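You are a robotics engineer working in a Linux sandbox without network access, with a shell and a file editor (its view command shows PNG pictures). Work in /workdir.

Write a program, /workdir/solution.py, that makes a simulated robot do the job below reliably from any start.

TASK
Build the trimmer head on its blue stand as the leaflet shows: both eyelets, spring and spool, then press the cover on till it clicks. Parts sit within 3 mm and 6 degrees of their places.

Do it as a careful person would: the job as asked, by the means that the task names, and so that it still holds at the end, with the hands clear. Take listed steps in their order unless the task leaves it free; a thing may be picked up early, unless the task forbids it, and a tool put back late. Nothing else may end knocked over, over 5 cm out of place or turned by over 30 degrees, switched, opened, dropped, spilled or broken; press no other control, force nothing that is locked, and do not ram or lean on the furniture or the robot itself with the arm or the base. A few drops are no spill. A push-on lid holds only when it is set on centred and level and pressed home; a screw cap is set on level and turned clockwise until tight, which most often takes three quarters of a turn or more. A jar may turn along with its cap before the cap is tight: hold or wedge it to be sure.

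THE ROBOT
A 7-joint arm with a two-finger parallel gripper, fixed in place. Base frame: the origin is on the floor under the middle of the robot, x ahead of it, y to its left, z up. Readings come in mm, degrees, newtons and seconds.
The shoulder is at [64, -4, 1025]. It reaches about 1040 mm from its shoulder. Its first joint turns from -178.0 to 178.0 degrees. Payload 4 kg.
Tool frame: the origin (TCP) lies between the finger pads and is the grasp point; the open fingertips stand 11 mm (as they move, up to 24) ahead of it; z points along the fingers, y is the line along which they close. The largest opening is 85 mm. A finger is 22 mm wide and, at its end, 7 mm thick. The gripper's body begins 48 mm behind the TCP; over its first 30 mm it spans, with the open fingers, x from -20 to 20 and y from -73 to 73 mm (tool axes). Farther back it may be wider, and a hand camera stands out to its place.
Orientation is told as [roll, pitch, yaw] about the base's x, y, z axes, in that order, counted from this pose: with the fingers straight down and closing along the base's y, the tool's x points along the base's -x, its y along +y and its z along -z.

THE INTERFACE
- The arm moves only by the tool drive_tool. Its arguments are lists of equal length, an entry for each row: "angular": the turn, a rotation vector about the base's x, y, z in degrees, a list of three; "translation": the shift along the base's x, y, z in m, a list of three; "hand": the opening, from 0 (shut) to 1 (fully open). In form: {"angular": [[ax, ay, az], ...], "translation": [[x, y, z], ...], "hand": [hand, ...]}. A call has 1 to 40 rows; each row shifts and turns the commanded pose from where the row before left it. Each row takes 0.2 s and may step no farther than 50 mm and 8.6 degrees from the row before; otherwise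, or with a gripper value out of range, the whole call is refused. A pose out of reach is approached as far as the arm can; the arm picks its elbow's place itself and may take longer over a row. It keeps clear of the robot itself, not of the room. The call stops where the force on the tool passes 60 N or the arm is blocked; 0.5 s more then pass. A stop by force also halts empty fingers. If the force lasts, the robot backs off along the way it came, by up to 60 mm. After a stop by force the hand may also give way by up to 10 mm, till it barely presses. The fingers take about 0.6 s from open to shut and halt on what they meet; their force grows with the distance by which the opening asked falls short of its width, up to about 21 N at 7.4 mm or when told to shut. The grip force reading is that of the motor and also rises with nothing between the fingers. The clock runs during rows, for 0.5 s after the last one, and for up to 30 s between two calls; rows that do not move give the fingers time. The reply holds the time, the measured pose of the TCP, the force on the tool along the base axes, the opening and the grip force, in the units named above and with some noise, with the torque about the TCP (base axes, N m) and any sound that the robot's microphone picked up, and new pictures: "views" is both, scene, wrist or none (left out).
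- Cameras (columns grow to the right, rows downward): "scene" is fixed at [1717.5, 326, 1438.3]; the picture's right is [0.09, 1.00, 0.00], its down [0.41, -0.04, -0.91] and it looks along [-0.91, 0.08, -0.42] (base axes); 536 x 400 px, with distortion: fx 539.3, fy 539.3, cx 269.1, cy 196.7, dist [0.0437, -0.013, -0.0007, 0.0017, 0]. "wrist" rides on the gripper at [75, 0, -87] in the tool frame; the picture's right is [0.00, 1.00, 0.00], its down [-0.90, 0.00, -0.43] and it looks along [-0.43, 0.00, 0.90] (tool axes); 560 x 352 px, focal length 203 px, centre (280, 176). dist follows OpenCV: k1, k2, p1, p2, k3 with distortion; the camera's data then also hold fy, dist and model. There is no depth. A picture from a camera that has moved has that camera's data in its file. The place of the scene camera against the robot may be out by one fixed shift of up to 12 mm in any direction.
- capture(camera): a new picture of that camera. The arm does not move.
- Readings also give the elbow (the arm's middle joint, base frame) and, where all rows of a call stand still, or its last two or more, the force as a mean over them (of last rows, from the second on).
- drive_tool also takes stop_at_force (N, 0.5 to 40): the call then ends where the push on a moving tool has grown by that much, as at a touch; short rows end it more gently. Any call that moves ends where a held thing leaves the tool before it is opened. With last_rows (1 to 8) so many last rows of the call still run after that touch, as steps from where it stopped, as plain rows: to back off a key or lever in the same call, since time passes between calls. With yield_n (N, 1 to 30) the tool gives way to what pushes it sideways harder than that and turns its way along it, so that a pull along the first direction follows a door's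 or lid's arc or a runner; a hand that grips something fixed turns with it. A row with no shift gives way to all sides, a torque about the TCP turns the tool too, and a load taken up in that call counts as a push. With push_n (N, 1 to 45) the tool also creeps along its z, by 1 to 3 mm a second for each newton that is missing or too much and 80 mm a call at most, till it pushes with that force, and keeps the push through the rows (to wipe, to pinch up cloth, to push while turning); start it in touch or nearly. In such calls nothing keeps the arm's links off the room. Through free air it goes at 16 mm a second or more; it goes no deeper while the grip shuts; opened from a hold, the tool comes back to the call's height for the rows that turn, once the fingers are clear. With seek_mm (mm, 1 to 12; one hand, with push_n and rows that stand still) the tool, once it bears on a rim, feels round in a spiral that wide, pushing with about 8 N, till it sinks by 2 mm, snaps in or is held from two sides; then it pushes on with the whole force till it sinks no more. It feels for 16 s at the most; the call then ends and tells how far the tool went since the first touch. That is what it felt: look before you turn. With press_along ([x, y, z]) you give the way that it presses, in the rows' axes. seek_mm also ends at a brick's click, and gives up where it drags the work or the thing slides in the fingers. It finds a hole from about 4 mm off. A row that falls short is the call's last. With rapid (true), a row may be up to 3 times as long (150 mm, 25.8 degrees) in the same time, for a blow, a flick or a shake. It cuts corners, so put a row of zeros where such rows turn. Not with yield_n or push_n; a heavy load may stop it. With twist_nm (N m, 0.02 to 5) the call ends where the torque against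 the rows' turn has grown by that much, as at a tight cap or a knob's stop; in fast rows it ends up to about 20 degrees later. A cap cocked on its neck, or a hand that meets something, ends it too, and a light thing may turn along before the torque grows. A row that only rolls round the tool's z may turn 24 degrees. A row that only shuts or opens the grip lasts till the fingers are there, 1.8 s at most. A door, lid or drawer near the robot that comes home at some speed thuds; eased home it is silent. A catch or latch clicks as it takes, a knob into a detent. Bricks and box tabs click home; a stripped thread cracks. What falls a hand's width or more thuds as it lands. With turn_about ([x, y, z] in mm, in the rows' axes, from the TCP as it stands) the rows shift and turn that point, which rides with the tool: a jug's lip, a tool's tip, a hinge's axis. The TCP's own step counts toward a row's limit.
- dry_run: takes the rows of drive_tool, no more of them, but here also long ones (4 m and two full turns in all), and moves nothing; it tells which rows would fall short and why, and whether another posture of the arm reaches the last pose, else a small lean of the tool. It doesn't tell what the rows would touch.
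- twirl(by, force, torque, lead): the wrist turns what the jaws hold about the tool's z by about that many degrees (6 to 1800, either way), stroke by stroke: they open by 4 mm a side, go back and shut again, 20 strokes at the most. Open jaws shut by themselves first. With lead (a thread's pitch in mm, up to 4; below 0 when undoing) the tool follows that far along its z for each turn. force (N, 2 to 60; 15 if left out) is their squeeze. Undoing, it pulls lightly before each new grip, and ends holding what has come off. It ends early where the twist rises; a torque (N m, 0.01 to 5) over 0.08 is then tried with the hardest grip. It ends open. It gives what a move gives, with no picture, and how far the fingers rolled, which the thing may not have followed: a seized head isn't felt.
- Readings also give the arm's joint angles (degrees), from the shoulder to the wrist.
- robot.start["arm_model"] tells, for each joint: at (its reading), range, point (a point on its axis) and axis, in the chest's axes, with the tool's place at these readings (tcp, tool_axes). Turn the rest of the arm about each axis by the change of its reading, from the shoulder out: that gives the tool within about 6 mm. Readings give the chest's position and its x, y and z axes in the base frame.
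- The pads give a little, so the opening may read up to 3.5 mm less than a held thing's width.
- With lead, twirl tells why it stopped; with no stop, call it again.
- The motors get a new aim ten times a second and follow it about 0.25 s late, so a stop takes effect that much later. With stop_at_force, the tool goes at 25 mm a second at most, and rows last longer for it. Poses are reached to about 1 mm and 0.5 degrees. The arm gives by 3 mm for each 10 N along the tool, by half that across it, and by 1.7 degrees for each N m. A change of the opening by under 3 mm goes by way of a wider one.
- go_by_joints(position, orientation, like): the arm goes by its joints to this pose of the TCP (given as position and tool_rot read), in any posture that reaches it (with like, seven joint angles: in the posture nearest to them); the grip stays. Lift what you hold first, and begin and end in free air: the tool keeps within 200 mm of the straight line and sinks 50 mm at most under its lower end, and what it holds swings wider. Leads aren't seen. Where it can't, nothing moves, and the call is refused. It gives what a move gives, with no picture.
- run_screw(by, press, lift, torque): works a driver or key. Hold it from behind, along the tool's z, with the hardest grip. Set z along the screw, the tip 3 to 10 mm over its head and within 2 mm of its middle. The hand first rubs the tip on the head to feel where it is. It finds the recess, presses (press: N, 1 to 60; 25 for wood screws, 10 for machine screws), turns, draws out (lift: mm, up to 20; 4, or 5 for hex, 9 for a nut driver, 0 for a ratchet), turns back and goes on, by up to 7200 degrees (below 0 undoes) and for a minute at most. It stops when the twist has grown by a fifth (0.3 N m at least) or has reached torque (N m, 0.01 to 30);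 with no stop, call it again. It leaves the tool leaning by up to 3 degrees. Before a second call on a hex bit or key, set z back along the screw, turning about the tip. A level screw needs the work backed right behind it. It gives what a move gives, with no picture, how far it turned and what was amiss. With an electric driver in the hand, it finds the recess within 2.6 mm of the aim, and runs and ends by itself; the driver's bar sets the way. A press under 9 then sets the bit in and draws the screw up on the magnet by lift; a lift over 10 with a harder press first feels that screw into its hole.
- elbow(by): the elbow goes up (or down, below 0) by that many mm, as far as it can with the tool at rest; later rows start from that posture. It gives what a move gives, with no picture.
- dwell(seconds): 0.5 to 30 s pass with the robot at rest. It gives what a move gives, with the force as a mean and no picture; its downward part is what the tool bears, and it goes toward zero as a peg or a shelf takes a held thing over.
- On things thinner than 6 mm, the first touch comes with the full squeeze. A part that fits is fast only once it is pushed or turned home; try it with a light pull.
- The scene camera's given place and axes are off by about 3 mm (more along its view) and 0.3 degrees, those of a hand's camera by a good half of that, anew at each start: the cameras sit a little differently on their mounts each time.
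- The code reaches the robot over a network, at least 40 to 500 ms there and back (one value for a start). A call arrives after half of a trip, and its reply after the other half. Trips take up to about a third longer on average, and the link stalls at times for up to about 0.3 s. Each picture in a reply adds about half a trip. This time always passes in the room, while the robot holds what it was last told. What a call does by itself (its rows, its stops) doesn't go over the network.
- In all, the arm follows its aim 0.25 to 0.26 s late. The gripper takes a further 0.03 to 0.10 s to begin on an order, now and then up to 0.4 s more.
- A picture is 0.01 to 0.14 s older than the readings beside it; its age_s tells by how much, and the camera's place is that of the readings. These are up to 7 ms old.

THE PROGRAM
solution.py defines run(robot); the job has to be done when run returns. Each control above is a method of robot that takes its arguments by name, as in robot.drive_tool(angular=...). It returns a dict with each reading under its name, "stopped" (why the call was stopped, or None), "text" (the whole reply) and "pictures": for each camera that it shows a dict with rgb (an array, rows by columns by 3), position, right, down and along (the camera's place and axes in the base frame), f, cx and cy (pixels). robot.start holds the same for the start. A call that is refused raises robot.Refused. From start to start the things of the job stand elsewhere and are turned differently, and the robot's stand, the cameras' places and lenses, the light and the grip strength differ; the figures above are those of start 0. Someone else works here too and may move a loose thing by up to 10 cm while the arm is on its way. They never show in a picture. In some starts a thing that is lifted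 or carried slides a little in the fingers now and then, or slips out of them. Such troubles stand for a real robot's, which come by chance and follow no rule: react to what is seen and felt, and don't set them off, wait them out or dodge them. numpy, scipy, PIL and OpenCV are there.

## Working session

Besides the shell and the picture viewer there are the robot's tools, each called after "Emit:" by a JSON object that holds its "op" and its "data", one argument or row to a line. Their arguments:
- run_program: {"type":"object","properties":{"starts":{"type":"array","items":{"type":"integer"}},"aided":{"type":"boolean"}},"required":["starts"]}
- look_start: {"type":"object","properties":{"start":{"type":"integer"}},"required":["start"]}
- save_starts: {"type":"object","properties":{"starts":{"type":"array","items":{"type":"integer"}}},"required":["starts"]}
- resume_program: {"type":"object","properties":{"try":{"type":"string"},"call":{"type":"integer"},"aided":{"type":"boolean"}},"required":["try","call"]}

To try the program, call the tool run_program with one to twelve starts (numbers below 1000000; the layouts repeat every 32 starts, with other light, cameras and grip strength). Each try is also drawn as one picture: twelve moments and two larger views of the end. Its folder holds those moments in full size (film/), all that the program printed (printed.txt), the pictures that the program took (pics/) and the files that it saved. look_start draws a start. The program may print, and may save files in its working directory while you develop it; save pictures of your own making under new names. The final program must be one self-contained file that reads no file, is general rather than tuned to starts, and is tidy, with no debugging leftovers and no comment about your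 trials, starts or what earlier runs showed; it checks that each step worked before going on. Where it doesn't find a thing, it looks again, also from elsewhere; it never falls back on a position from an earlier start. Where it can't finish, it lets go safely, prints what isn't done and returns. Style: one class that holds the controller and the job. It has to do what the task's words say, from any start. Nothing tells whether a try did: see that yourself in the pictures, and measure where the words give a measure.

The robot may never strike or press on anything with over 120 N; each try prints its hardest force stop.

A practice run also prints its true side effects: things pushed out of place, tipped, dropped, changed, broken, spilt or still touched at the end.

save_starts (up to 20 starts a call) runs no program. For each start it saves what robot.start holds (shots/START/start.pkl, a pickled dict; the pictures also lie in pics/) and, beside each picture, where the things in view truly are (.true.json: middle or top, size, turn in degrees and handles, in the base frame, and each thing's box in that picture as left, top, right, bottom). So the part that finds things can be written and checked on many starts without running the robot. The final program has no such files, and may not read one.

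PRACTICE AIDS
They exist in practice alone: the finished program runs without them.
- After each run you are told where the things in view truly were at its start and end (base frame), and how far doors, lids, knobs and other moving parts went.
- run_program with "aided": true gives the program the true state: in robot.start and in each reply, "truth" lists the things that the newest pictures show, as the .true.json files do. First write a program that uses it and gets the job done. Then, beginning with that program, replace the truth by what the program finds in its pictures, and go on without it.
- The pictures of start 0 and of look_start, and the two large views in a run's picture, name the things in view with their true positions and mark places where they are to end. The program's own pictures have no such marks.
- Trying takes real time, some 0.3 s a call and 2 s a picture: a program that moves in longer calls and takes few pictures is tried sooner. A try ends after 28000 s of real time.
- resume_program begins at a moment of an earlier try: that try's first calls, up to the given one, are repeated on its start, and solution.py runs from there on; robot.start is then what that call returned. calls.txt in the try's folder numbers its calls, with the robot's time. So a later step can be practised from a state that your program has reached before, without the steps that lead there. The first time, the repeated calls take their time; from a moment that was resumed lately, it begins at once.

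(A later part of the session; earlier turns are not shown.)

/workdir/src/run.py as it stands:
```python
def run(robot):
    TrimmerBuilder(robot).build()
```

View /workdir/v/b.png

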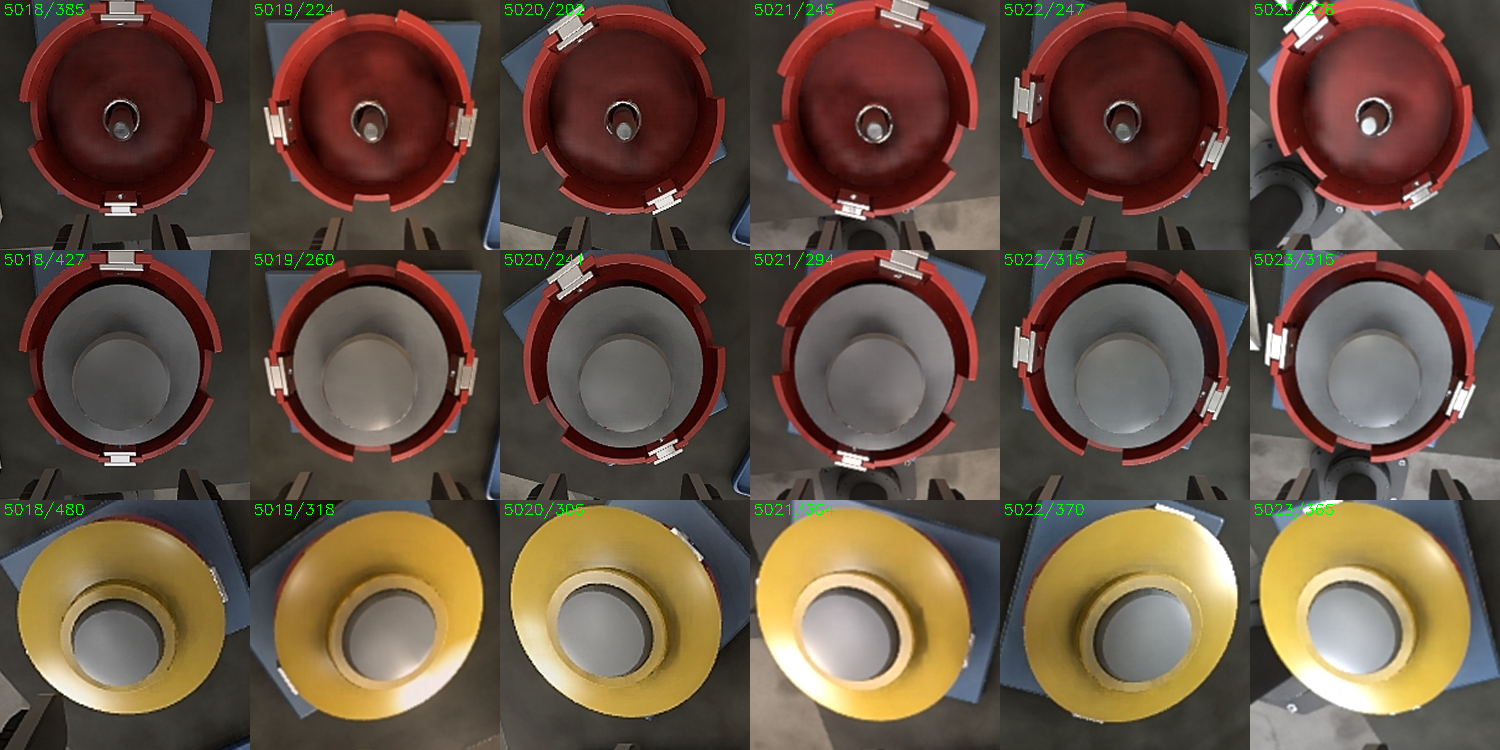

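View /workdir/v/a.png

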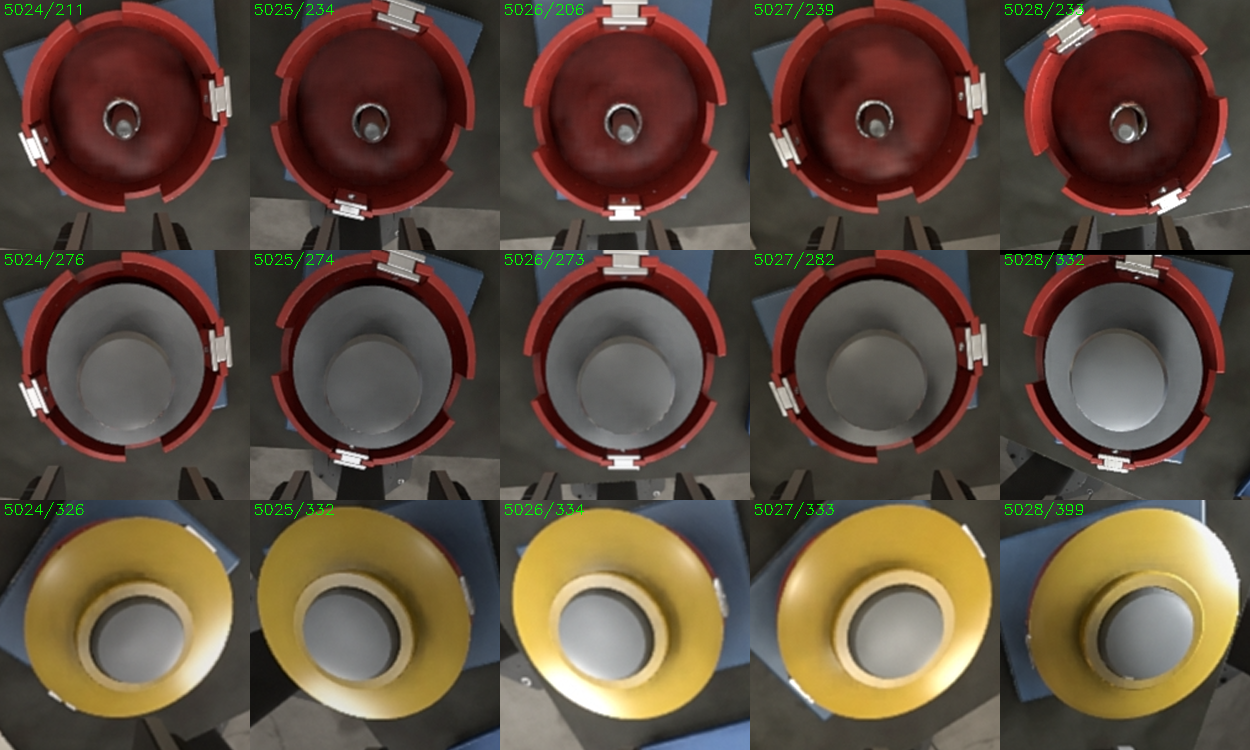

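Emit:
{"op": "run_program", "data": {
  "starts": [5029,5030,5031,5032,5033,5034,5035,5036,5037,5038,5039]
}}

```text
start 5029: the program ran to its end; ended at 566 s after 331 calls; force stops 0; side effects: none; picture: runs/046_start5029/film.png
truly, at the start (base frame, mm): trimmer head stand middle [561.0, 307.0, 846.0], turned 138.0 degrees; line eyelet middle [703.0, 256.0, 809.0], turned -141.0 degrees; line eyelet middle [617.0, 207.0, 809.0], turned -173.0 degrees; feed spring middle [921.0, 48.0, 811.0], turned -66.0 degrees; line spool middle [722.0, 115.0, 835.0], turned -77.0 degrees; head cover middle [815.0, -6.0, 823.0], turned -35.0 degrees; blue head parts tray middle [737.0, 56.0, 810.0], turned -45.0 degrees
truly, at the end (base frame, mm): trimmer head stand middle [561.0, 307.0, 846.0], turned 138.0 degrees; line eyelet middle [600.0, 272.0, 873.0], turned -41.0 degrees; line spool middle [561.0, 307.0, 881.0], turned -58.0 degrees; head cover middle [561.0, 307.0, 885.0], turned -41.0 degrees; file handle middle [784.0, 345.0, 814.0], turned -48.0 degrees; filing kit lid middle [799.0, 300.0, 826.0], turned to -0.0 degrees (shut 0.0, open 120.0); filing kit pack middle [799.0, 300.0, 808.0], turned -47.0 degrees; round file middle [835.0, 324.0, 812.0], turned 133.0 degrees; round file middle [841.0, 329.0, 812.0], turned 133.0 degrees; flat file middle [851.0, 330.0, 817.0], turned -47.0 degrees; depth gauge middle [838.0, 252.0, 805.0], turned -45.0 degrees; roller guide middle [860.0, 270.0, 808.0], turned -47.0 degrees; trimmer head leaflet middle [301.0, 525.0, 933.0], turned -42.0 degrees; right guide roller middle [870.0, 259.0, 809.0], turned to -36000.0 degrees (shut -36000.0, open 36000.0); tuning screwdriver middle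 [460.0, 645.0, 803.0], turned -50.0 degrees; blue head parts tray middle [737.0, 56.0, 810.0], turned -45.0 degrees
truly, parts that move: filing kit lid turns from 0 (shut) to 120 (open) degrees: -0 at the start, -0 to -0 on the way, -0 at the end; right guide roller turns from -36000 (shut) to 36000 (open) degrees: -36000 at the start, -36000 to -36000 on the way, -36000 at the end; left guide roller turns from -36000 (shut) to 36000 (open) degrees: -36000 at the start, -36000 to -36000 on the way, -36000 at the end
Done: measuring the housing.
Done: eyelets.
Setback: the spring is not in sight.
Done: spring.
Done: spool.
Done: cover.

start 5030: the program ran to its end; ended at 470 s after 262 calls; force stops 0; side effects: none; picture: runs/046_start5030/film.png
truly, at the start (base frame, mm): trimmer head stand middle [378.0, 296.0, 846.0], turned 2.0 degrees; line eyelet middle [457.0, 421.0, 809.0], turned -81.0 degrees; line eyelet middle [495.0, 348.0, 809.0], turned -105.0 degrees; feed spring middle [571.0, 13.0, 811.0], turned 84.0 degrees; line spool middle [563.0, 206.0, 835.0], turned -45.0 degrees; head cover middle [725.0, 110.0, 821.0], turned 106.0 degrees; trimmer head leaflet middle [175.0, 558.0, 933.0], turned -44.0 degrees
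truly, at the end (base frame, mm): trimmer head stand middle [378.0, 296.0, 846.0], turned 2.0 degrees; line eyelet middle [430.0, 298.0, 873.0], turned 2.0 degrees; line spool middle [379.0, 297.0, 881.0], turned -14.0 degrees; head cover middle [378.0, 296.0, 885.0], turned -178.0 degrees; filing kit lid middle [657.0, 370.0, 826.0], turned to -0.0 degrees (shut 0.0, open 120.0); blue head parts tray middle [605.0, 131.0, 810.0], turned -45.0 degrees; file handle middle [643.0, 415.0, 814.0], turned -48.0 degrees; filing kit pack middle [657.0, 371.0, 808.0], turned -47.0 degrees; depth gauge middle [696.0, 322.0, 805.0], turned -45.0 degrees; round file middle [694.0, 395.0, 812.0], turned 133.0 degrees; left guide roller middle [709.0, 350.0, 809.0], turned to -36000.0 degrees (shut -36000.0, open 36000.0); round file middle [700.0, 400.0, 812.0], turned 133.0 degrees; flat file middle [709.0, 401.0, 817.0], turned -47.0 degrees; roller guide middle [719.0, 340.0, 808.0], turned -47.0 degrees; right guide roller middle [728.0, 330.0, 809.0], turned to -36000.0 degrees (shut -36000.0, open 36000.0); flange nut middle [767.0, 202.0, 804.0], turned -45.0 degrees
truly, parts that move: filing kit lid turns from 0 (shut) to 120 (open) degrees: -0 at the start, -0 to -0 on the way, -0 at the end; left guide roller turns from -36000 (shut) to 36000 (open) degrees: -36000 at the start, -36000 to -36000 on the way, -36000 at the end; right guide roller turns from -36000 (shut) to 36000 (open) degrees: -36000 at the start, -36000 to -36000 on the way, -36000 at the end
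Done: measuring the housing.
Done: eyelets.
Done: spring.
Done: spool.
Done: cover.

start 5031: the program ran to its end; ended at 456 s after 265 calls; force stops 0; side effects: none; picture: runs/046_start5031/film.png
truly, at the start (base frame, mm): trimmer head stand middle [555.0, 319.0, 846.0], turned 132.0 degrees; line eyelet middle [442.0, 279.0, 809.0], turned 174.0 degrees; line eyelet middle [496.0, 154.0, 809.0], turned -154.0 degrees; feed spring middle [747.0, -24.0, 815.0], turned 56.0 degrees; line spool middle [713.0, 152.0, 835.0], turned 138.0 degrees; head cover middle [821.0, 64.0, 823.0], turned -153.0 degrees
truly, at the end (base frame, mm): trimmer head stand middle [555.0, 319.0, 846.0], turned 132.0 degrees; line eyelet middle [520.0, 357.0, 873.0], turned -47.0 degrees; line eyelet middle [590.0, 281.0, 873.0], turned -48.0 degrees; line spool middle [555.0, 320.0, 881.0], turned 151.0 degrees; head cover middle [555.0, 319.0, 885.0], turned 133.0 degrees; filing kit lid middle [763.0, 335.0, 826.0], turned to -0.0 degrees (shut 0.0, open 120.0); file handle middle [749.0, 380.0, 814.0], turned -48.0 degrees; filing kit pack middle [764.0, 335.0, 808.0], turned -47.0 degrees; round file middle [800.0, 359.0, 812.0], turned 133.0 degrees; round file middle [806.0, 365.0, 812.0], turned 133.0 degrees; flat file middle [816.0, 365.0, 817.0], turned -47.0 degrees; depth gauge middle [802.0, 287.0, 805.0], turned -45.0 degrees; left guide roller middle [815.0, 315.0, 809.0], turned to -36000.0 degrees (shut -36000.0, open 36000.0); roller guide middle [825.0, 305.0, 808.0], turned -47.0 degrees; right guide roller middle [834.0, 295.0, 809.0], turned to -36000.0 degrees (shut -36000.0, open 36000.0); blue head parts tray middle [713.0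, 99.0, 810.0], turned -49.0 degrees
truly, parts that move: filing kit lid turns from 0 (shut) to 120 (open) degrees: -0 at the start, -0 to -0 on the way, -0 at the end; left guide roller turns from -36000 (shut) to 36000 (open) degrees: -36000 at the start, -36000 to -36000 on the way, -36000 at the end; right guide roller turns from -36000 (shut) to 36000 (open) degrees: -36000 at the start, -36000 to -36000 on the way, -36000 at the end
Done: measuring the housing.
Done: eyelets.
Done: spring.
Done: spool.
Done: cover.

start 5032: the program ran to its end; ended at 674 s after 324 calls; force stops 0; side effects: none; picture: runs/046_start5032/film.png
truly, at the start (base frame, mm): trimmer head stand middle [440.0, 422.0, 846.0], turned 135.0 degrees; line eyelet middle [646.0, 199.0, 813.0], turned 118.0 degrees; line eyelet middle [342.0, 379.0, 809.0], turned -115.0 degrees; feed spring middle [615.0, 73.0, 815.0], turned -23.0 degrees; line spool middle [578.0, 229.0, 835.0], turned -39.0 degrees; head cover middle [749.0, -9.0, 818.0], turned -52.0 degrees; trimmer head leaflet middle [170.0, 613.0, 933.0], turned -48.0 degrees
truly, at the end (base frame, mm): trimmer head stand middle [440.0, 422.0, 846.0], turned 135.0 degrees; line eyelet middle [477.0, 385.0, 873.0], turned 135.0 degrees; line spool middle [440.0, 422.0, 881.0], turned -24.0 degrees; head cover middle [440.0, 422.0, 885.0], turned -45.0 degrees; file handle middle [678.0, 451.0, 814.0], turned -48.0 degrees; trimmer head leaflet middle [170.0, 613.0, 933.0], turned -48.0 degrees; filing kit lid middle [692.0, 406.0, 826.0], turned to -0.0 degrees (shut 0.0, open 120.0); filing kit pack middle [693.0, 406.0, 808.0], turned -47.0 degrees; tuning screwdriver middle [354.0,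 751.0, 803.0], turned -50.0 degrees; round file middle [729.0, 430.0, 812.0], turned 133.0 degrees; round file middle [735.0, 435.0, 812.0], turned 133.0 degrees; flat file middle [745.0, 436.0, 817.0], turned -47.0 degrees; left guide roller middle [745.0, 386.0, 809.0], turned to -36000.0 degrees (shut -36000.0, open 36000.0); depth gauge middle [732.0, 358.0, 805.0], turned -45.0 degrees; roller guide middle [754.0, 376.0, 808.0], turned -47.0 degrees; right guide roller middle [764.0, 365.0, 809.0], turned to -36000.0 degrees (shut -36000.0, open 36000.0)
truly, parts that move: filing kit lid turns from 0 (shut) to 120 (open) degrees: -0 at the start, -0 to -0 on the way, -0 at the end; left guide roller turns from -36000 (shut) to 36000 (open) degrees: -36000 at the start, -36000 to -36000 on the way, -36000 at the end; right guide roller turns from -36000 (shut) to 36000 (open) degrees: -36000 at the start, -36000 to -36000 on the way, -36000 at the end
Done: measuring the housing.
Setback: the fingers did not close on the eyelet.
Done: eyelets.
Done: spring.
Done: spool.
Done: cover.

start 5033: the program ran to its end; ended at 532 s after 307 calls; force stops 0; side effects: none; picture: runs/046_start5033/film.png
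truly, at the start (base frame, mm): trimmer head stand middle [469.0, 419.0, 846.0], turned 7.0 degrees; line eyelet middle [502.0, 216.0, 809.0], turned -69.0 degrees; line eyelet middle [564.0, 226.0, 813.0], turned 77.0 degrees; feed spring middle [706.0, 85.0, 815.0], turned 166.0 degrees; line spool middle [620.0, 285.0, 835.0], turned 56.0 degrees; head cover middle [825.0, 131.0, 821.0], turned 44.0 degrees; trimmer head leaflet middle [200.0, 693.0, 933.0], turned -52.0 degrees
truly, at the end (base frame, mm): trimmer head stand middle [469.0, 419.0, 846.0], turned 7.0 degrees; line eyelet middle [521.0, 426.0, 873.0], turned -172.0 degrees; line spool middle [469.0, 419.0, 881.0], turned 79.0 degrees; head cover middle [469.0, 419.0, 885.0], turned 7.0 degrees; filing kit lid middle [728.0, 441.0, 826.0], turned to -0.0 degrees (shut 0.0, open 120.0); file handle middle [714.0, 486.0, 814.0], turned -48.0 degrees; filing kit pack middle [728.0, 442.0, 808.0], turned -47.0 degrees; blue head parts tray middle [678.0, 207.0, 810.0], turned -42.0 degrees; depth gauge middle [767.0, 393.0, 805.0], turned -45.0 degrees; round file middle [765.0, 465.0, 812.0], turned 133.0 degrees; round file middle [770.0, 471.0, 812.0], turned 133.0 degrees; left guide roller middle [780.0, 421.0, 809.0], turned to -36000.0 degrees (shut -36000.0, open 36000.0); flat file middle [780.0, 472.0, 817.0], turned -47.0 degrees; roller guide middle [789.0, 411.0, 808.0], turned -47.0 degrees; right guide roller middle [799.0, 401.0, 809.0], turned to -36000.0 degrees (shut -36000.0, open 36000.0); flange nut middle [838.0, 273.0, 804.0], turned -45.0 degrees
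truly, parts that move: filing kit lid turns from 0 (shut) to 120 (open) degrees: -0 at the start, -0 to -0 on the way, -0 at the end; left guide roller turns from -36000 (shut) to 36000 (open) degrees: -36000 at the start, -36000 to -36000 on the way, -36000 at the end; right guide roller turns from -36000 (shut) to 36000 (open) degrees: -36000 at the start, -36000 to -36000 on the way, -36000 at the end
Done: measuring the housing.
Done: eyelets.
Setback: the spring is no longer where it was.
Done: spring.
Done: spool.
Done: cover.

start 5034: the program ran to its end; ended at 549 s after 263 calls; force stops 0; side effects: none; picture: runs/046_start5034/film.png
truly, at the start (base frame, mm): trimmer head stand middle [485.0, 292.0, 846.0], turned -59.0 degrees; line eyelet middle [410.0, 175.0, 809.0], turned 89.0 degrees; line eyelet middle [681.0, 19.0, 813.0], turned -164.0 degrees; feed spring middle [357.0, 266.0, 811.0], turned 161.0 degrees; line spool middle [668.0, 127.0, 835.0], turned -148.0 degrees; head cover middle [789.0, -46.0, 821.0], turned -70.0 degrees; blue head parts tray middle [675.0, 69.0, 810.0], turned -45.0 degrees
truly, at the end (base frame, mm): trimmer head stand middle [485.0, 292.0, 846.0], turned -59.0 degrees; line eyelet middle [458.0, 337.0, 873.0], turned -59.0 degrees; line spool middle [484.0, 292.0, 881.0], turned -132.0 degrees; head cover middle [485.0, 292.0, 885.0], turned -59.0 degrees; filing kit lid middle [728.0, 300.0, 826.0], turned to -0.0 degrees (shut 0.0, open 120.0); file handle middle [714.0, 345.0, 814.0], turned -48.0 degrees; filing kit pack middle [728.0, 300.0, 808.0], turned -47.0 degrees; blue head parts tray middle [675.0, 69.0, 810.0], turned -45.0 degrees; depth gauge middle [767.0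, 252.0, 805.0], turned -45.0 degrees; round file middle [765.0, 324.0, 812.0], turned 133.0 degrees; round file middle [770.0, 329.0, 812.0], turned 133.0 degrees; left guide roller middle [780.0, 280.0, 809.0], turned to -36000.0 degrees (shut -36000.0, open 36000.0); flat file middle [780.0, 330.0, 817.0], turned -47.0 degrees; roller guide middle [790.0, 269.0, 808.0], turned -47.0 degrees; right guide roller middle [799.0, 259.0, 809.0], turned to -36000.0 degrees (shut -36000.0, open 36000.0); flange nut middle [838.0, 131.0, 804.0], turned -45.0 degrees
truly, parts that move: filing kit lid turns from 0 (shut) to 120 (open) degrees: -0 at the start, -0 to -0 on the way, -0 at the end; left guide roller turns from -36000 (shut) to 36000 (open) degrees: -36000 at the start, -36000 to -36000 on the way, -36000 at the end; right guide roller turns from -36000 (shut) to 36000 (open) degrees: -36000 at the start, -36000 to -36000 on the way, -36000 at the end
Done: measuring the housing.
Done: eyelets.
Done: spring.
Done: spool.
Done: cover.

start 5035: the program ran to its end; ended at 514 s after 281 calls; force stops 0; side effects: none; picture: runs/046_start5035/film.png
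truly, at the start (base frame, mm): trimmer head stand middle [530.0, 426.0, 846.0], turned -127.0 degrees; line eyelet middle [561.0, 248.0, 809.0], turned 24.0 degrees; line eyelet middle [652.0, 340.0, 809.0], turned -62.0 degrees; feed spring middle [616.0, 317.0, 811.0], turned 45.0 degrees; line spool middle [731.0, 218.0, 835.0], turned -134.0 degrees; head cover middle [807.0, 118.0, 823.0], turned -26.0 degrees
truly, at the end (base frame, mm): trimmer head stand middle [530.0, 426.0, 846.0], turned -127.0 degrees; line eyelet middle [561.0, 468.0, 873.0], turned -127.0 degrees; line spool middle [530.0, 426.0, 881.0], turned -128.0 degrees; head cover middle [530.0, 426.0, 885.0], turned 54.0 degrees; filing kit lid middle [798.0, 441.0, 826.0], turned to -0.0 degrees (shut 0.0, open 120.0); file handle middle [784.0, 486.0, 814.0], turned -48.0 degrees; filing kit pack middle [799.0, 442.0, 808.0], turned -47.0 degrees; round file middle [835.0, 465.0, 812.0], turned 133.0 degrees; round file middle [841.0, 471.0, 812.0], turned 133.0 degrees; depth gauge middle [838.0, 393.0, 805.0], turned -45.0 degrees; flat file middle [851.0, 472.0, 817.0], turned -47.0 degrees; blue head parts tray middle [746.0, 201.0, 810.0], turned -45.0 degrees; left guide roller middle [851.0, 421.0, 809.0], turned to -36000.0 degrees (shut -36000.0, open 36000.0); roller guide middle [860.0, 411.0, 808.0], turned -47.0 degrees; right guide roller middle [870.0, 401.0, 809.0], turned to -36000.0 degrees (shut -36000.0, open 36000.0); trimmer head leaflet middle [292.0, 644.0, 933.0], turned -47.0 degrees
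truly, parts that move: filing kit lid turns from 0 (shut) to 120 (open) degrees: -0 at the start, -0 to -0 on the way, -0 at the end; left guide roller turns from -36000 (shut) to 36000 (open) degrees: -36000 at the start, -36000 to -36000 on the way, -36000 at the end; right guide roller turns from -36000 (shut) to 36000 (open) degrees: -36000 at the start, -36000 to -36000 on the way, -36000 at the end
Done: measuring the housing.
Done: eyelets.
Done: spring.
Done: spool.
Done: cover.

start 5036: the program ran to its end; ended at 501 s after 297 calls; force stops 0; side effects: none; picture: runs/046_start5036/film.png
truly, at the start (base frame, mm): trimmer head stand middle [456.0, 377.0, 846.0], turned -44.0 degrees; line eyelet middle [601.0, 317.0, 813.0], turned -31.0 degrees; line eyelet middle [828.0, 220.0, 809.0], turned 121.0 degrees; feed spring middle [666.0, 90.0, 815.0], turned -29.0 degrees; line spool middle [640.0, 259.0, 835.0], turned 127.0 degrees; head cover middle [731.0, 151.0, 824.0], turned -46.0 degrees; trimmer head leaflet middle [257.0, 642.0, 933.0], turned -42.0 degrees
truly, at the end (base frame, mm): trimmer head stand middle [456.0, 377.0, 846.0], turned -44.0 degrees; line eyelet middle [493.0, 341.0, 873.0], turned -44.0 degrees; line spool middle [456.0, 377.0, 881.0], turned 139.0 degrees; head cover middle [456.0, 377.0, 885.0], turned -44.0 degrees; trimmer head leaflet middle [257.0, 642.0, 933.0], turned -42.0 degrees; file handle middle [714.0, 486.0, 814.0], turned -48.0 degrees; filing kit lid middle [728.0, 441.0, 826.0], turned to -0.0 degrees (shut 0.0, open 120.0); filing kit pack middle [728.0, 442.0, 808.0], turned -47.0 degrees; round file middle [765.0, 465.0, 812.0], turned 133.0 degrees; round file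 middle [770.0, 471.0, 812.0], turned 133.0 degrees; flat file middle [780.0, 472.0, 817.0], turned -47.0 degrees; depth gauge middle [767.0, 393.0, 805.0], turned -45.0 degrees; blue head parts tray middle [660.0, 193.0, 810.0], turned -46.0 degrees; roller guide middle [789.0, 411.0, 808.0], turned -47.0 degrees; tuning screwdriver middle [390.0, 786.0, 803.0], turned -50.0 degrees
truly, parts that move: filing kit lid turns from 0 (shut) to 120 (open) degrees: -0 at the start, -0 to -0 on the way, -0 at the end; left guide roller turns from -36000 (shut) to 36000 (open) degrees: -36000 at the start, -36000 to -36000 on the way, -36000 at the end; right guide roller turns from -36000 (shut) to 36000 (open) degrees: -36000 at the start, -36000 to -36000 on the way, -36000 at the end
Done: measuring the housing.
Done: eyelets.
Done: spring.
Done: spool.
Done: cover.

start 5037: the program ran to its end; ended at 625 s after 372 calls; force stops 0; side effects: none; picture: runs/046_start5037/film.png
truly, at the start (base frame, mm): trimmer head stand middle [489.0, 281.0, 846.0], turned -43.0 degrees; line eyelet middle [701.0, 177.0, 809.0], turned 2.0 degrees; line eyelet middle [574.0, 77.0, 813.0], turned -142.0 degrees; feed spring middle [416.0, 225.0, 811.0], turned 53.0 degrees; line spool middle [631.0, 114.0, 835.0], turned -48.0 degrees; head cover middle [802.0, -35.0, 822.0], turned 68.0 degrees; trimmer head leaflet middle [219.0, 538.0, 933.0], turned -50.0 degrees
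truly, at the end (base frame, mm): trimmer head stand middle [489.0, 281.0, 846.0], turned -43.0 degrees; line eyelet middle [451.0, 316.0, 873.0], turned 137.0 degrees; line spool middle [489.0, 281.0, 881.0], turned -31.0 degrees; head cover middle [489.0, 281.0, 885.0], turned 138.0 degrees; filing kit lid middle [728.0, 300.0, 826.0], turned to -0.0 degrees (shut 0.0, open 120.0); file handle middle [714.0, 345.0, 814.0], turned -48.0 degrees; filing kit pack middle [728.0, 300.0, 808.0], turned -47.0 degrees; depth gauge middle [767.0, 252.0, 805.0], turned -45.0 degrees; round file middle [765.0, 324.0, 812.0], turned 133.0 degrees; round file middle [770.0, 329.0, 812.0], turned 133.0 degrees; left guide roller middle [780.0, 280.0, 809.0], turned to -36000.0 degrees (shut -36000.0, open 36000.0); flat file middle [780.0, 330.0, 817.0], turned -47.0 degrees; roller guide middle [790.0, 269.0, 808.0], turned -47.0 degrees; right guide roller middle [799.0, 259.0, 809.0], turned to -36000.0 degrees (shut -36000.0, open 36000.0); blue head parts tray middle [668.0, 37.0, 810.0], turned -48.0 degrees; flange nut middle [838.0, 131.0, 804.0], turned -45.0 degrees
truly, parts that move: filing kit lid turns from 0 (shut) to 120 (open) degrees: -0 at the start, -0 to -0 on the way, -0 at the end; left guide roller turns from -36000 (shut) to 36000 (open) degrees: -36000 at the start, -36000 to -36000 on the way, -36000 at the end; right guide roller turns from -36000 (shut) to 36000 (open) degrees: -36000 at the start, -36000 to -36000 on the way, -36000 at the end
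Done: measuring the housing.
Setback: the fingers did not close on the eyelet.
Done: eyelets.
Done: spring.
Done: spool.
Done: cover.

start 5038: the program ran to its end; ended at 540 s after 278 calls; force stops 0; side effects: none; picture: runs/046_start5038/film.png
truly, at the start (base frame, mm): trimmer head stand middle [510.0, 237.0, 846.0], turned -38.0 degrees; line eyelet middle [662.0, 218.0, 809.0], turned 101.0 degrees; line eyelet middle [599.0, -23.0, 809.0], turned 74.0 degrees; feed spring middle [623.0, 187.0, 811.0], turned -95.0 degrees; line spool middle [710.0, 84.0, 835.0], turned 83.0 degrees; head cover middle [860.0, 42.0, 820.0], turned -44.0 degrees
truly, at the end (base frame, mm): trimmer head stand middle [510.0, 237.0, 846.0], turned -38.0 degrees; line eyelet middle [550.0, 205.0, 873.0], turned 142.0 degrees; line spool middle [509.0, 237.0, 881.0], turned 104.0 degrees; head cover middle [510.0, 237.0, 885.0], turned -39.0 degrees; file handle middle [749.0, 309.0, 814.0], turned -48.0 degrees; filing kit lid middle [763.0, 264.0, 826.0], turned to -0.0 degrees (shut 0.0, open 120.0); filing kit pack middle [764.0, 265.0, 808.0], turned -47.0 degrees; round file middle [800.0, 289.0, 812.0], turned 133.0 degrees; round file middle [806.0, 294.0, 812.0], turned 133.0 degrees; flat file middle [816.0, 295.0, 817.0], turned -47.0 degrees; depth gauge middle [803.0, 216.0, 805.0], turned -45.0 degrees; roller guide middle [825.0, 234.0, 808.0], turned -47.0 degrees; trimmer head leaflet middle [238.0, 507.0, 933.0], turned -39.0 degrees; tuning screwdriver middle [425.0, 609.0, 803.0], turned -50.0 degrees; blue head parts tray middle [721.0, 25.0, 810.0], turned -45.0 degrees
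truly, parts that move: filing kit lid turns from 0 (shut) to 120 (open) degrees: -0 at the start, -0 to -0 on the way, -0 at the end; left guide roller turns from -36000 (shut) to 36000 (open) degrees: -36000 at the start, -36000 to -36000 on the way, -36000 at the end; right guide roller turns from -36000 (shut) to 36000 (open) degrees: -36000 at the start, -36000 to -36000 on the way, -36000 at the end
Done: measuring the housing.
Done: eyelets.
Done: spring.
Done: spool.
Done: cover.

start 5039: the program ran to its end; ended at 455 s after 256 calls; force stops 0; side effects: none; picture: runs/046_start5039/film.png
truly, at the start (base frame, mm): trimmer head stand middle [312.0, 529.0, 846.0], turned 28.0 degrees; line eyelet middle [459.0, 217.0, 813.0], turned 34.0 degrees; line eyelet middle [636.0, 337.0, 809.0], turned 101.0 degrees; feed spring middle [413.0, 472.0, 811.0], turned -126.0 degrees; line spool middle [458.0, 361.0, 835.0], turned -49.0 degrees; head cover middle [581.0, 190.0, 821.0], turned -123.0 degrees; blue head parts tray middle [493.0, 283.0, 810.0], turned -49.0 degrees; filing kit lid middle [551.0, 547.0, 826.0], turned to -0.0 degrees (shut 0.0, open 120.0); depth gauge middle [590.0, 499.0, 805.0], turned -45.0 degrees; flange nut middle [661.0, 378.0, 804.0], turned -45.0 degrees; filing kit pack middle [552.0, 547.0, 808.0], turned -48.0 degrees; flange nut middle [686.0, 339.0, 804.0], turned -25.0 degrees; left guide roller middle [603.0, 527.0, 809.0], turned to -36000.0 degrees (shut -36000.0, open 36000.0); right guide roller middle [622.0, 506.0, 809.0], turned to -36000.0 degrees (shut -36000.0, open 36000.0); roller guide middle [613.0, 517.0, 808.0], turned -48.0 degrees; file handle middle [537.0, 592.0, 814.0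], turned -48.0 degrees
truly, at the end (base frame, mm): trimmer head stand middle [312.0, 529.0, 846.0], turned 28.0 degrees; line eyelet middle [358.0, 553.0, 873.0], turned -152.0 degrees; line eyelet middle [267.0, 504.0, 873.0], turned -152.0 degrees; line spool middle [312.0, 528.0, 881.0], turned -37.0 degrees; head cover middle [312.0, 529.0, 885.0], turned -152.0 degrees; file handle middle [537.0, 592.0, 814.0], turned -48.0 degrees; filing kit lid middle [551.0, 547.0, 826.0], turned to -0.0 degrees (shut 0.0, open 120.0); filing kit pack middle [552.0, 547.0, 808.0], turned -48.0 degrees; round file middle [588.0, 571.0, 812.0], turned 133.0 degrees; round file middle [594.0, 576.0, 812.0], turned 132.0 degrees; flat file middle [604.0, 577.0, 817.0], turned -48.0 degrees; trimmer head leaflet middle [33.0, 788.0, 933.0], turned -42.0 degrees; depth gauge middle [590.0, 499.0, 805.0], turned -45.0 degrees; left guide roller middle [603.0, 527.0, 809.0], turned to -36000.0 degrees (shut -36000.0, open 36000.0); tuning screwdriver middle [213.0, 892.0, 803.0], turned -50.0 degrees; roller guide middle [613.0, 517.0, 808.0], turned -48.0 degrees
truly, parts that move: filing kit lid turns from 0 (shut) to 120 (open) degrees: -0 at the start, -0 to -0 on the way, -0 at the end; left guide roller turns from -36000 (shut) to 36000 (open) degrees: -36000 at the start, -36000 to -36000 on the way, -36000 at the end; right guide roller turns from -36000 (shut) to 36000 (open) degrees: -36000 at the start, -36000 to -36000 on the way, -36000 at the end
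Done: measuring the housing.
Done: eyelets.
Done: spring.
Done: spool.
Done: cover.
```

```bash
cd /workdir && python chk.py 046 5029:561,307 5030:378,296 5031:555,319 5032:440,422 5033:469,419 5034:485,292 && cp v/a.png v/b.png && python chk.py 046 5035:530,426 5036:456,377 5037:489,281 5038:510,237 5039:312,529; grep -h Setback runs/04[456]_start*/printed.txt | sort | uniq -c; grep -l Setback runs/04[456]_start*/printed.txt | wc -l; cmp solution.py runs/046_start5039/solution.py && echo same; cat crop.py
```

```text
      4 Setback: the cover slipped out of the fingers.
      2 Setback: the eyelet is no longer where it was.
      2 Setback: the fingers did not close on the eyelet.
      3 Setback: the spool slipped out of the fingers.
      2 Setback: the spring is no longer where it was.
      1 Setback: the spring is not in sight.
12
same
import sys,glob,json,cv2,numpy as np
# crop.py run_start x,y,z half_mm maxdist [first last] -> crops round a point from all wrist pictures that show it
P=np.array([*map(float,sys.argv[2].split(','))]); half=float(sys.argv[3]); md=float(sys.argv[4]); lo,hi=map(int,sys.argv[5:7]) if len(sys.argv)>5 else (0,9999); C=[]
for f in sorted(glob.glob(f'runs/{sys.argv[1]}/pics/*_wrist.json')):
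    k=int(f.split('/')[-1].split('_')[0]); c=json.load(open(f)); d=P-c['position']; z=d@c['along']
    if z<20 or np.linalg.norm(d)>md or not lo<=k<=hi: continue
    u,v=280+c['f']*(d@c['right'])/z,176+c['f']*(d@c['down'])/z
    if not(5<u<555 and 5<v<290): continue
    s=100/(half*c['f']/z); im=cv2.warpAffine(cv2.imread(f[:-4]+'png'),np.array([[s,0,100-u*s],[0,s,100-v*s]]),(200,200),flags=cv2.INTER_CUBIC)
    C.append(cv2.putText(im,f'{k} {np.hypot(*d[:2]):.0f}/{-d[2]:.0f}',(3,14),0,.45,(0,255,0),1))
print(len(C)); C=C[:28]; C+=[C[0]*0]*(-len(C)%7)
cv2.imwrite('v/a.png',np.vstack([np.hstack(C[i:i+7]) for i in range(0,len(C),7)]))
```

View /workdir/v/b.png

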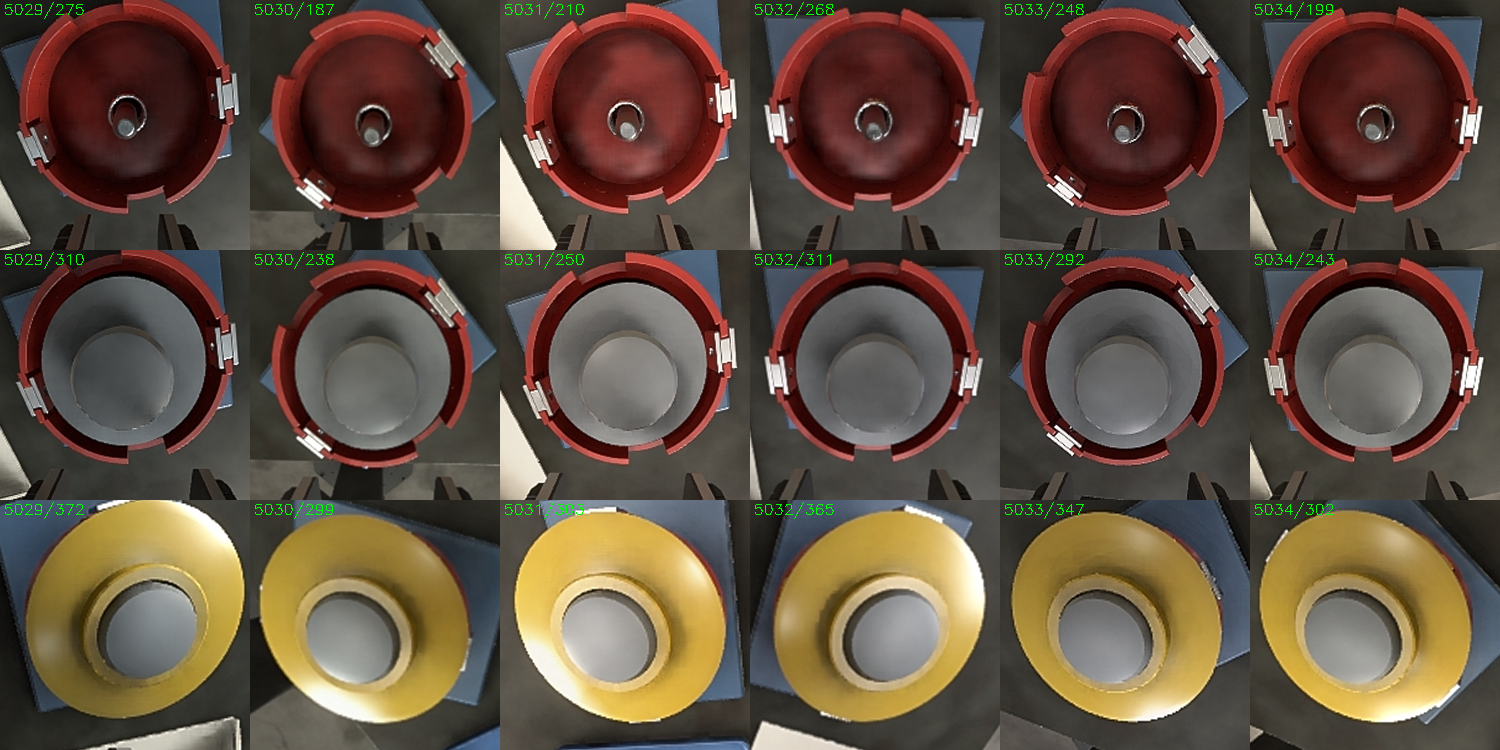

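View /workdir/v/a.png

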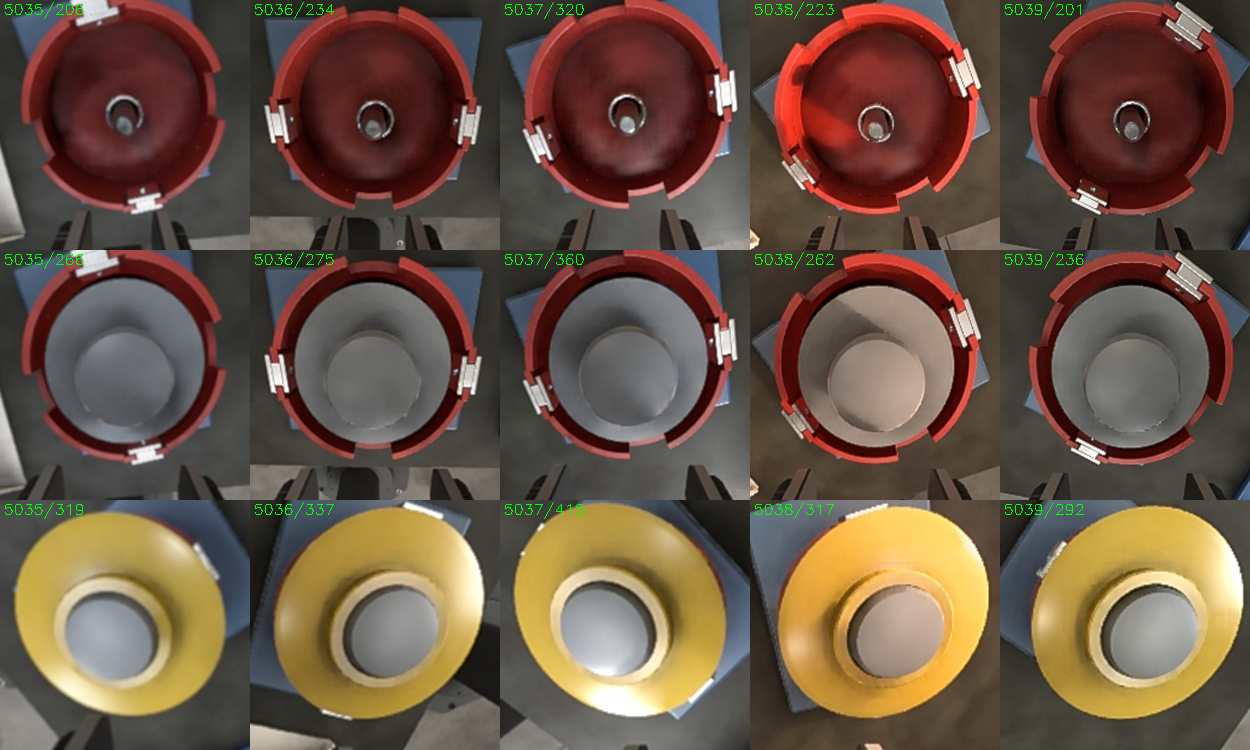

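```bash
cd /workdir && python - <<'E'
import subprocess,cv2,numpy as np
R=[]
for s,p in (('5032','646,199,813'),('5032','342,379,809'),('5037','701,177,809'),('5037','574,77,813')):
    subprocess.run(['python','crop.py',f'046_start{s}',p,'70','230'])
    R.append(cv2.imread('v/a.png')[:200])
cv2.imwrite('v/a.png',np.vstack(R))
E
```

```text
6
4
8
11
```

View /workdir/v/a.png

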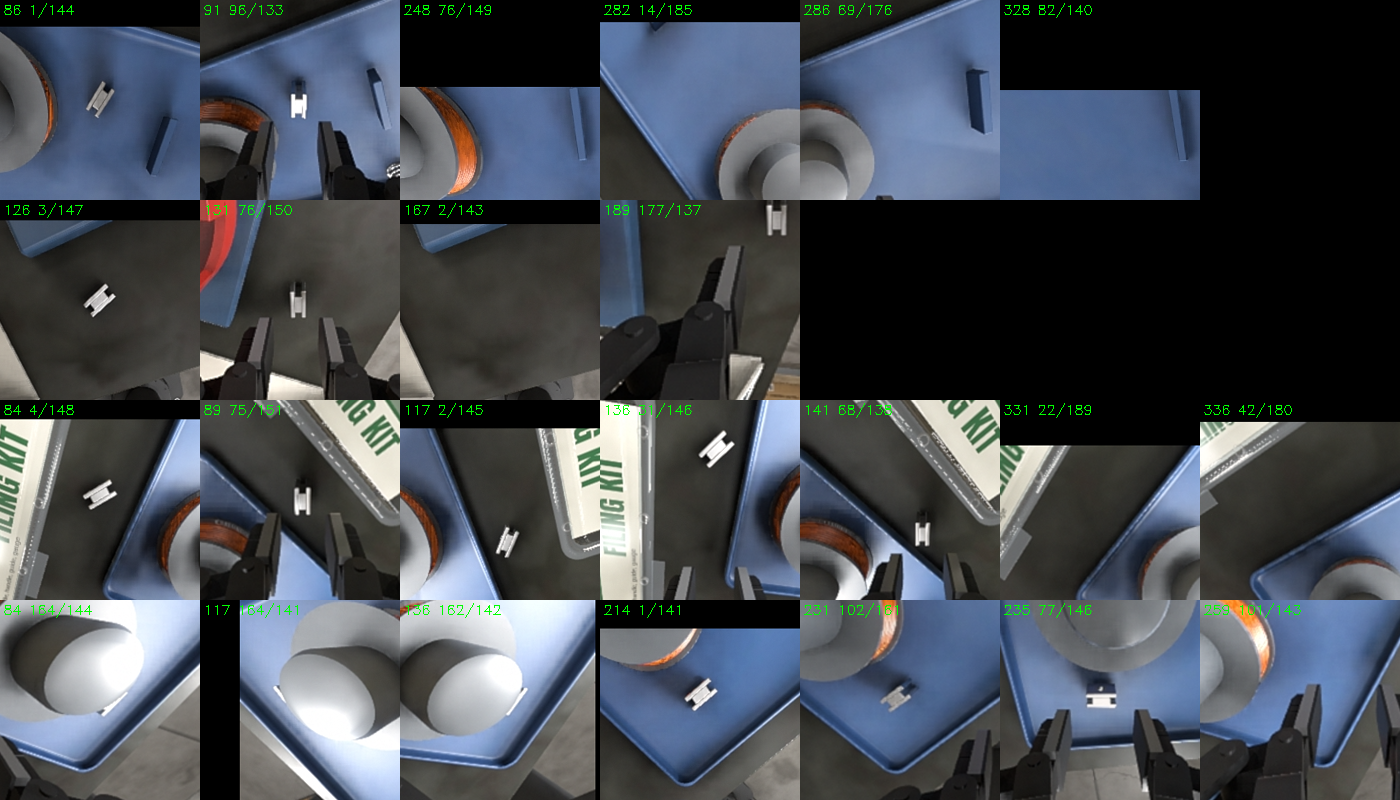

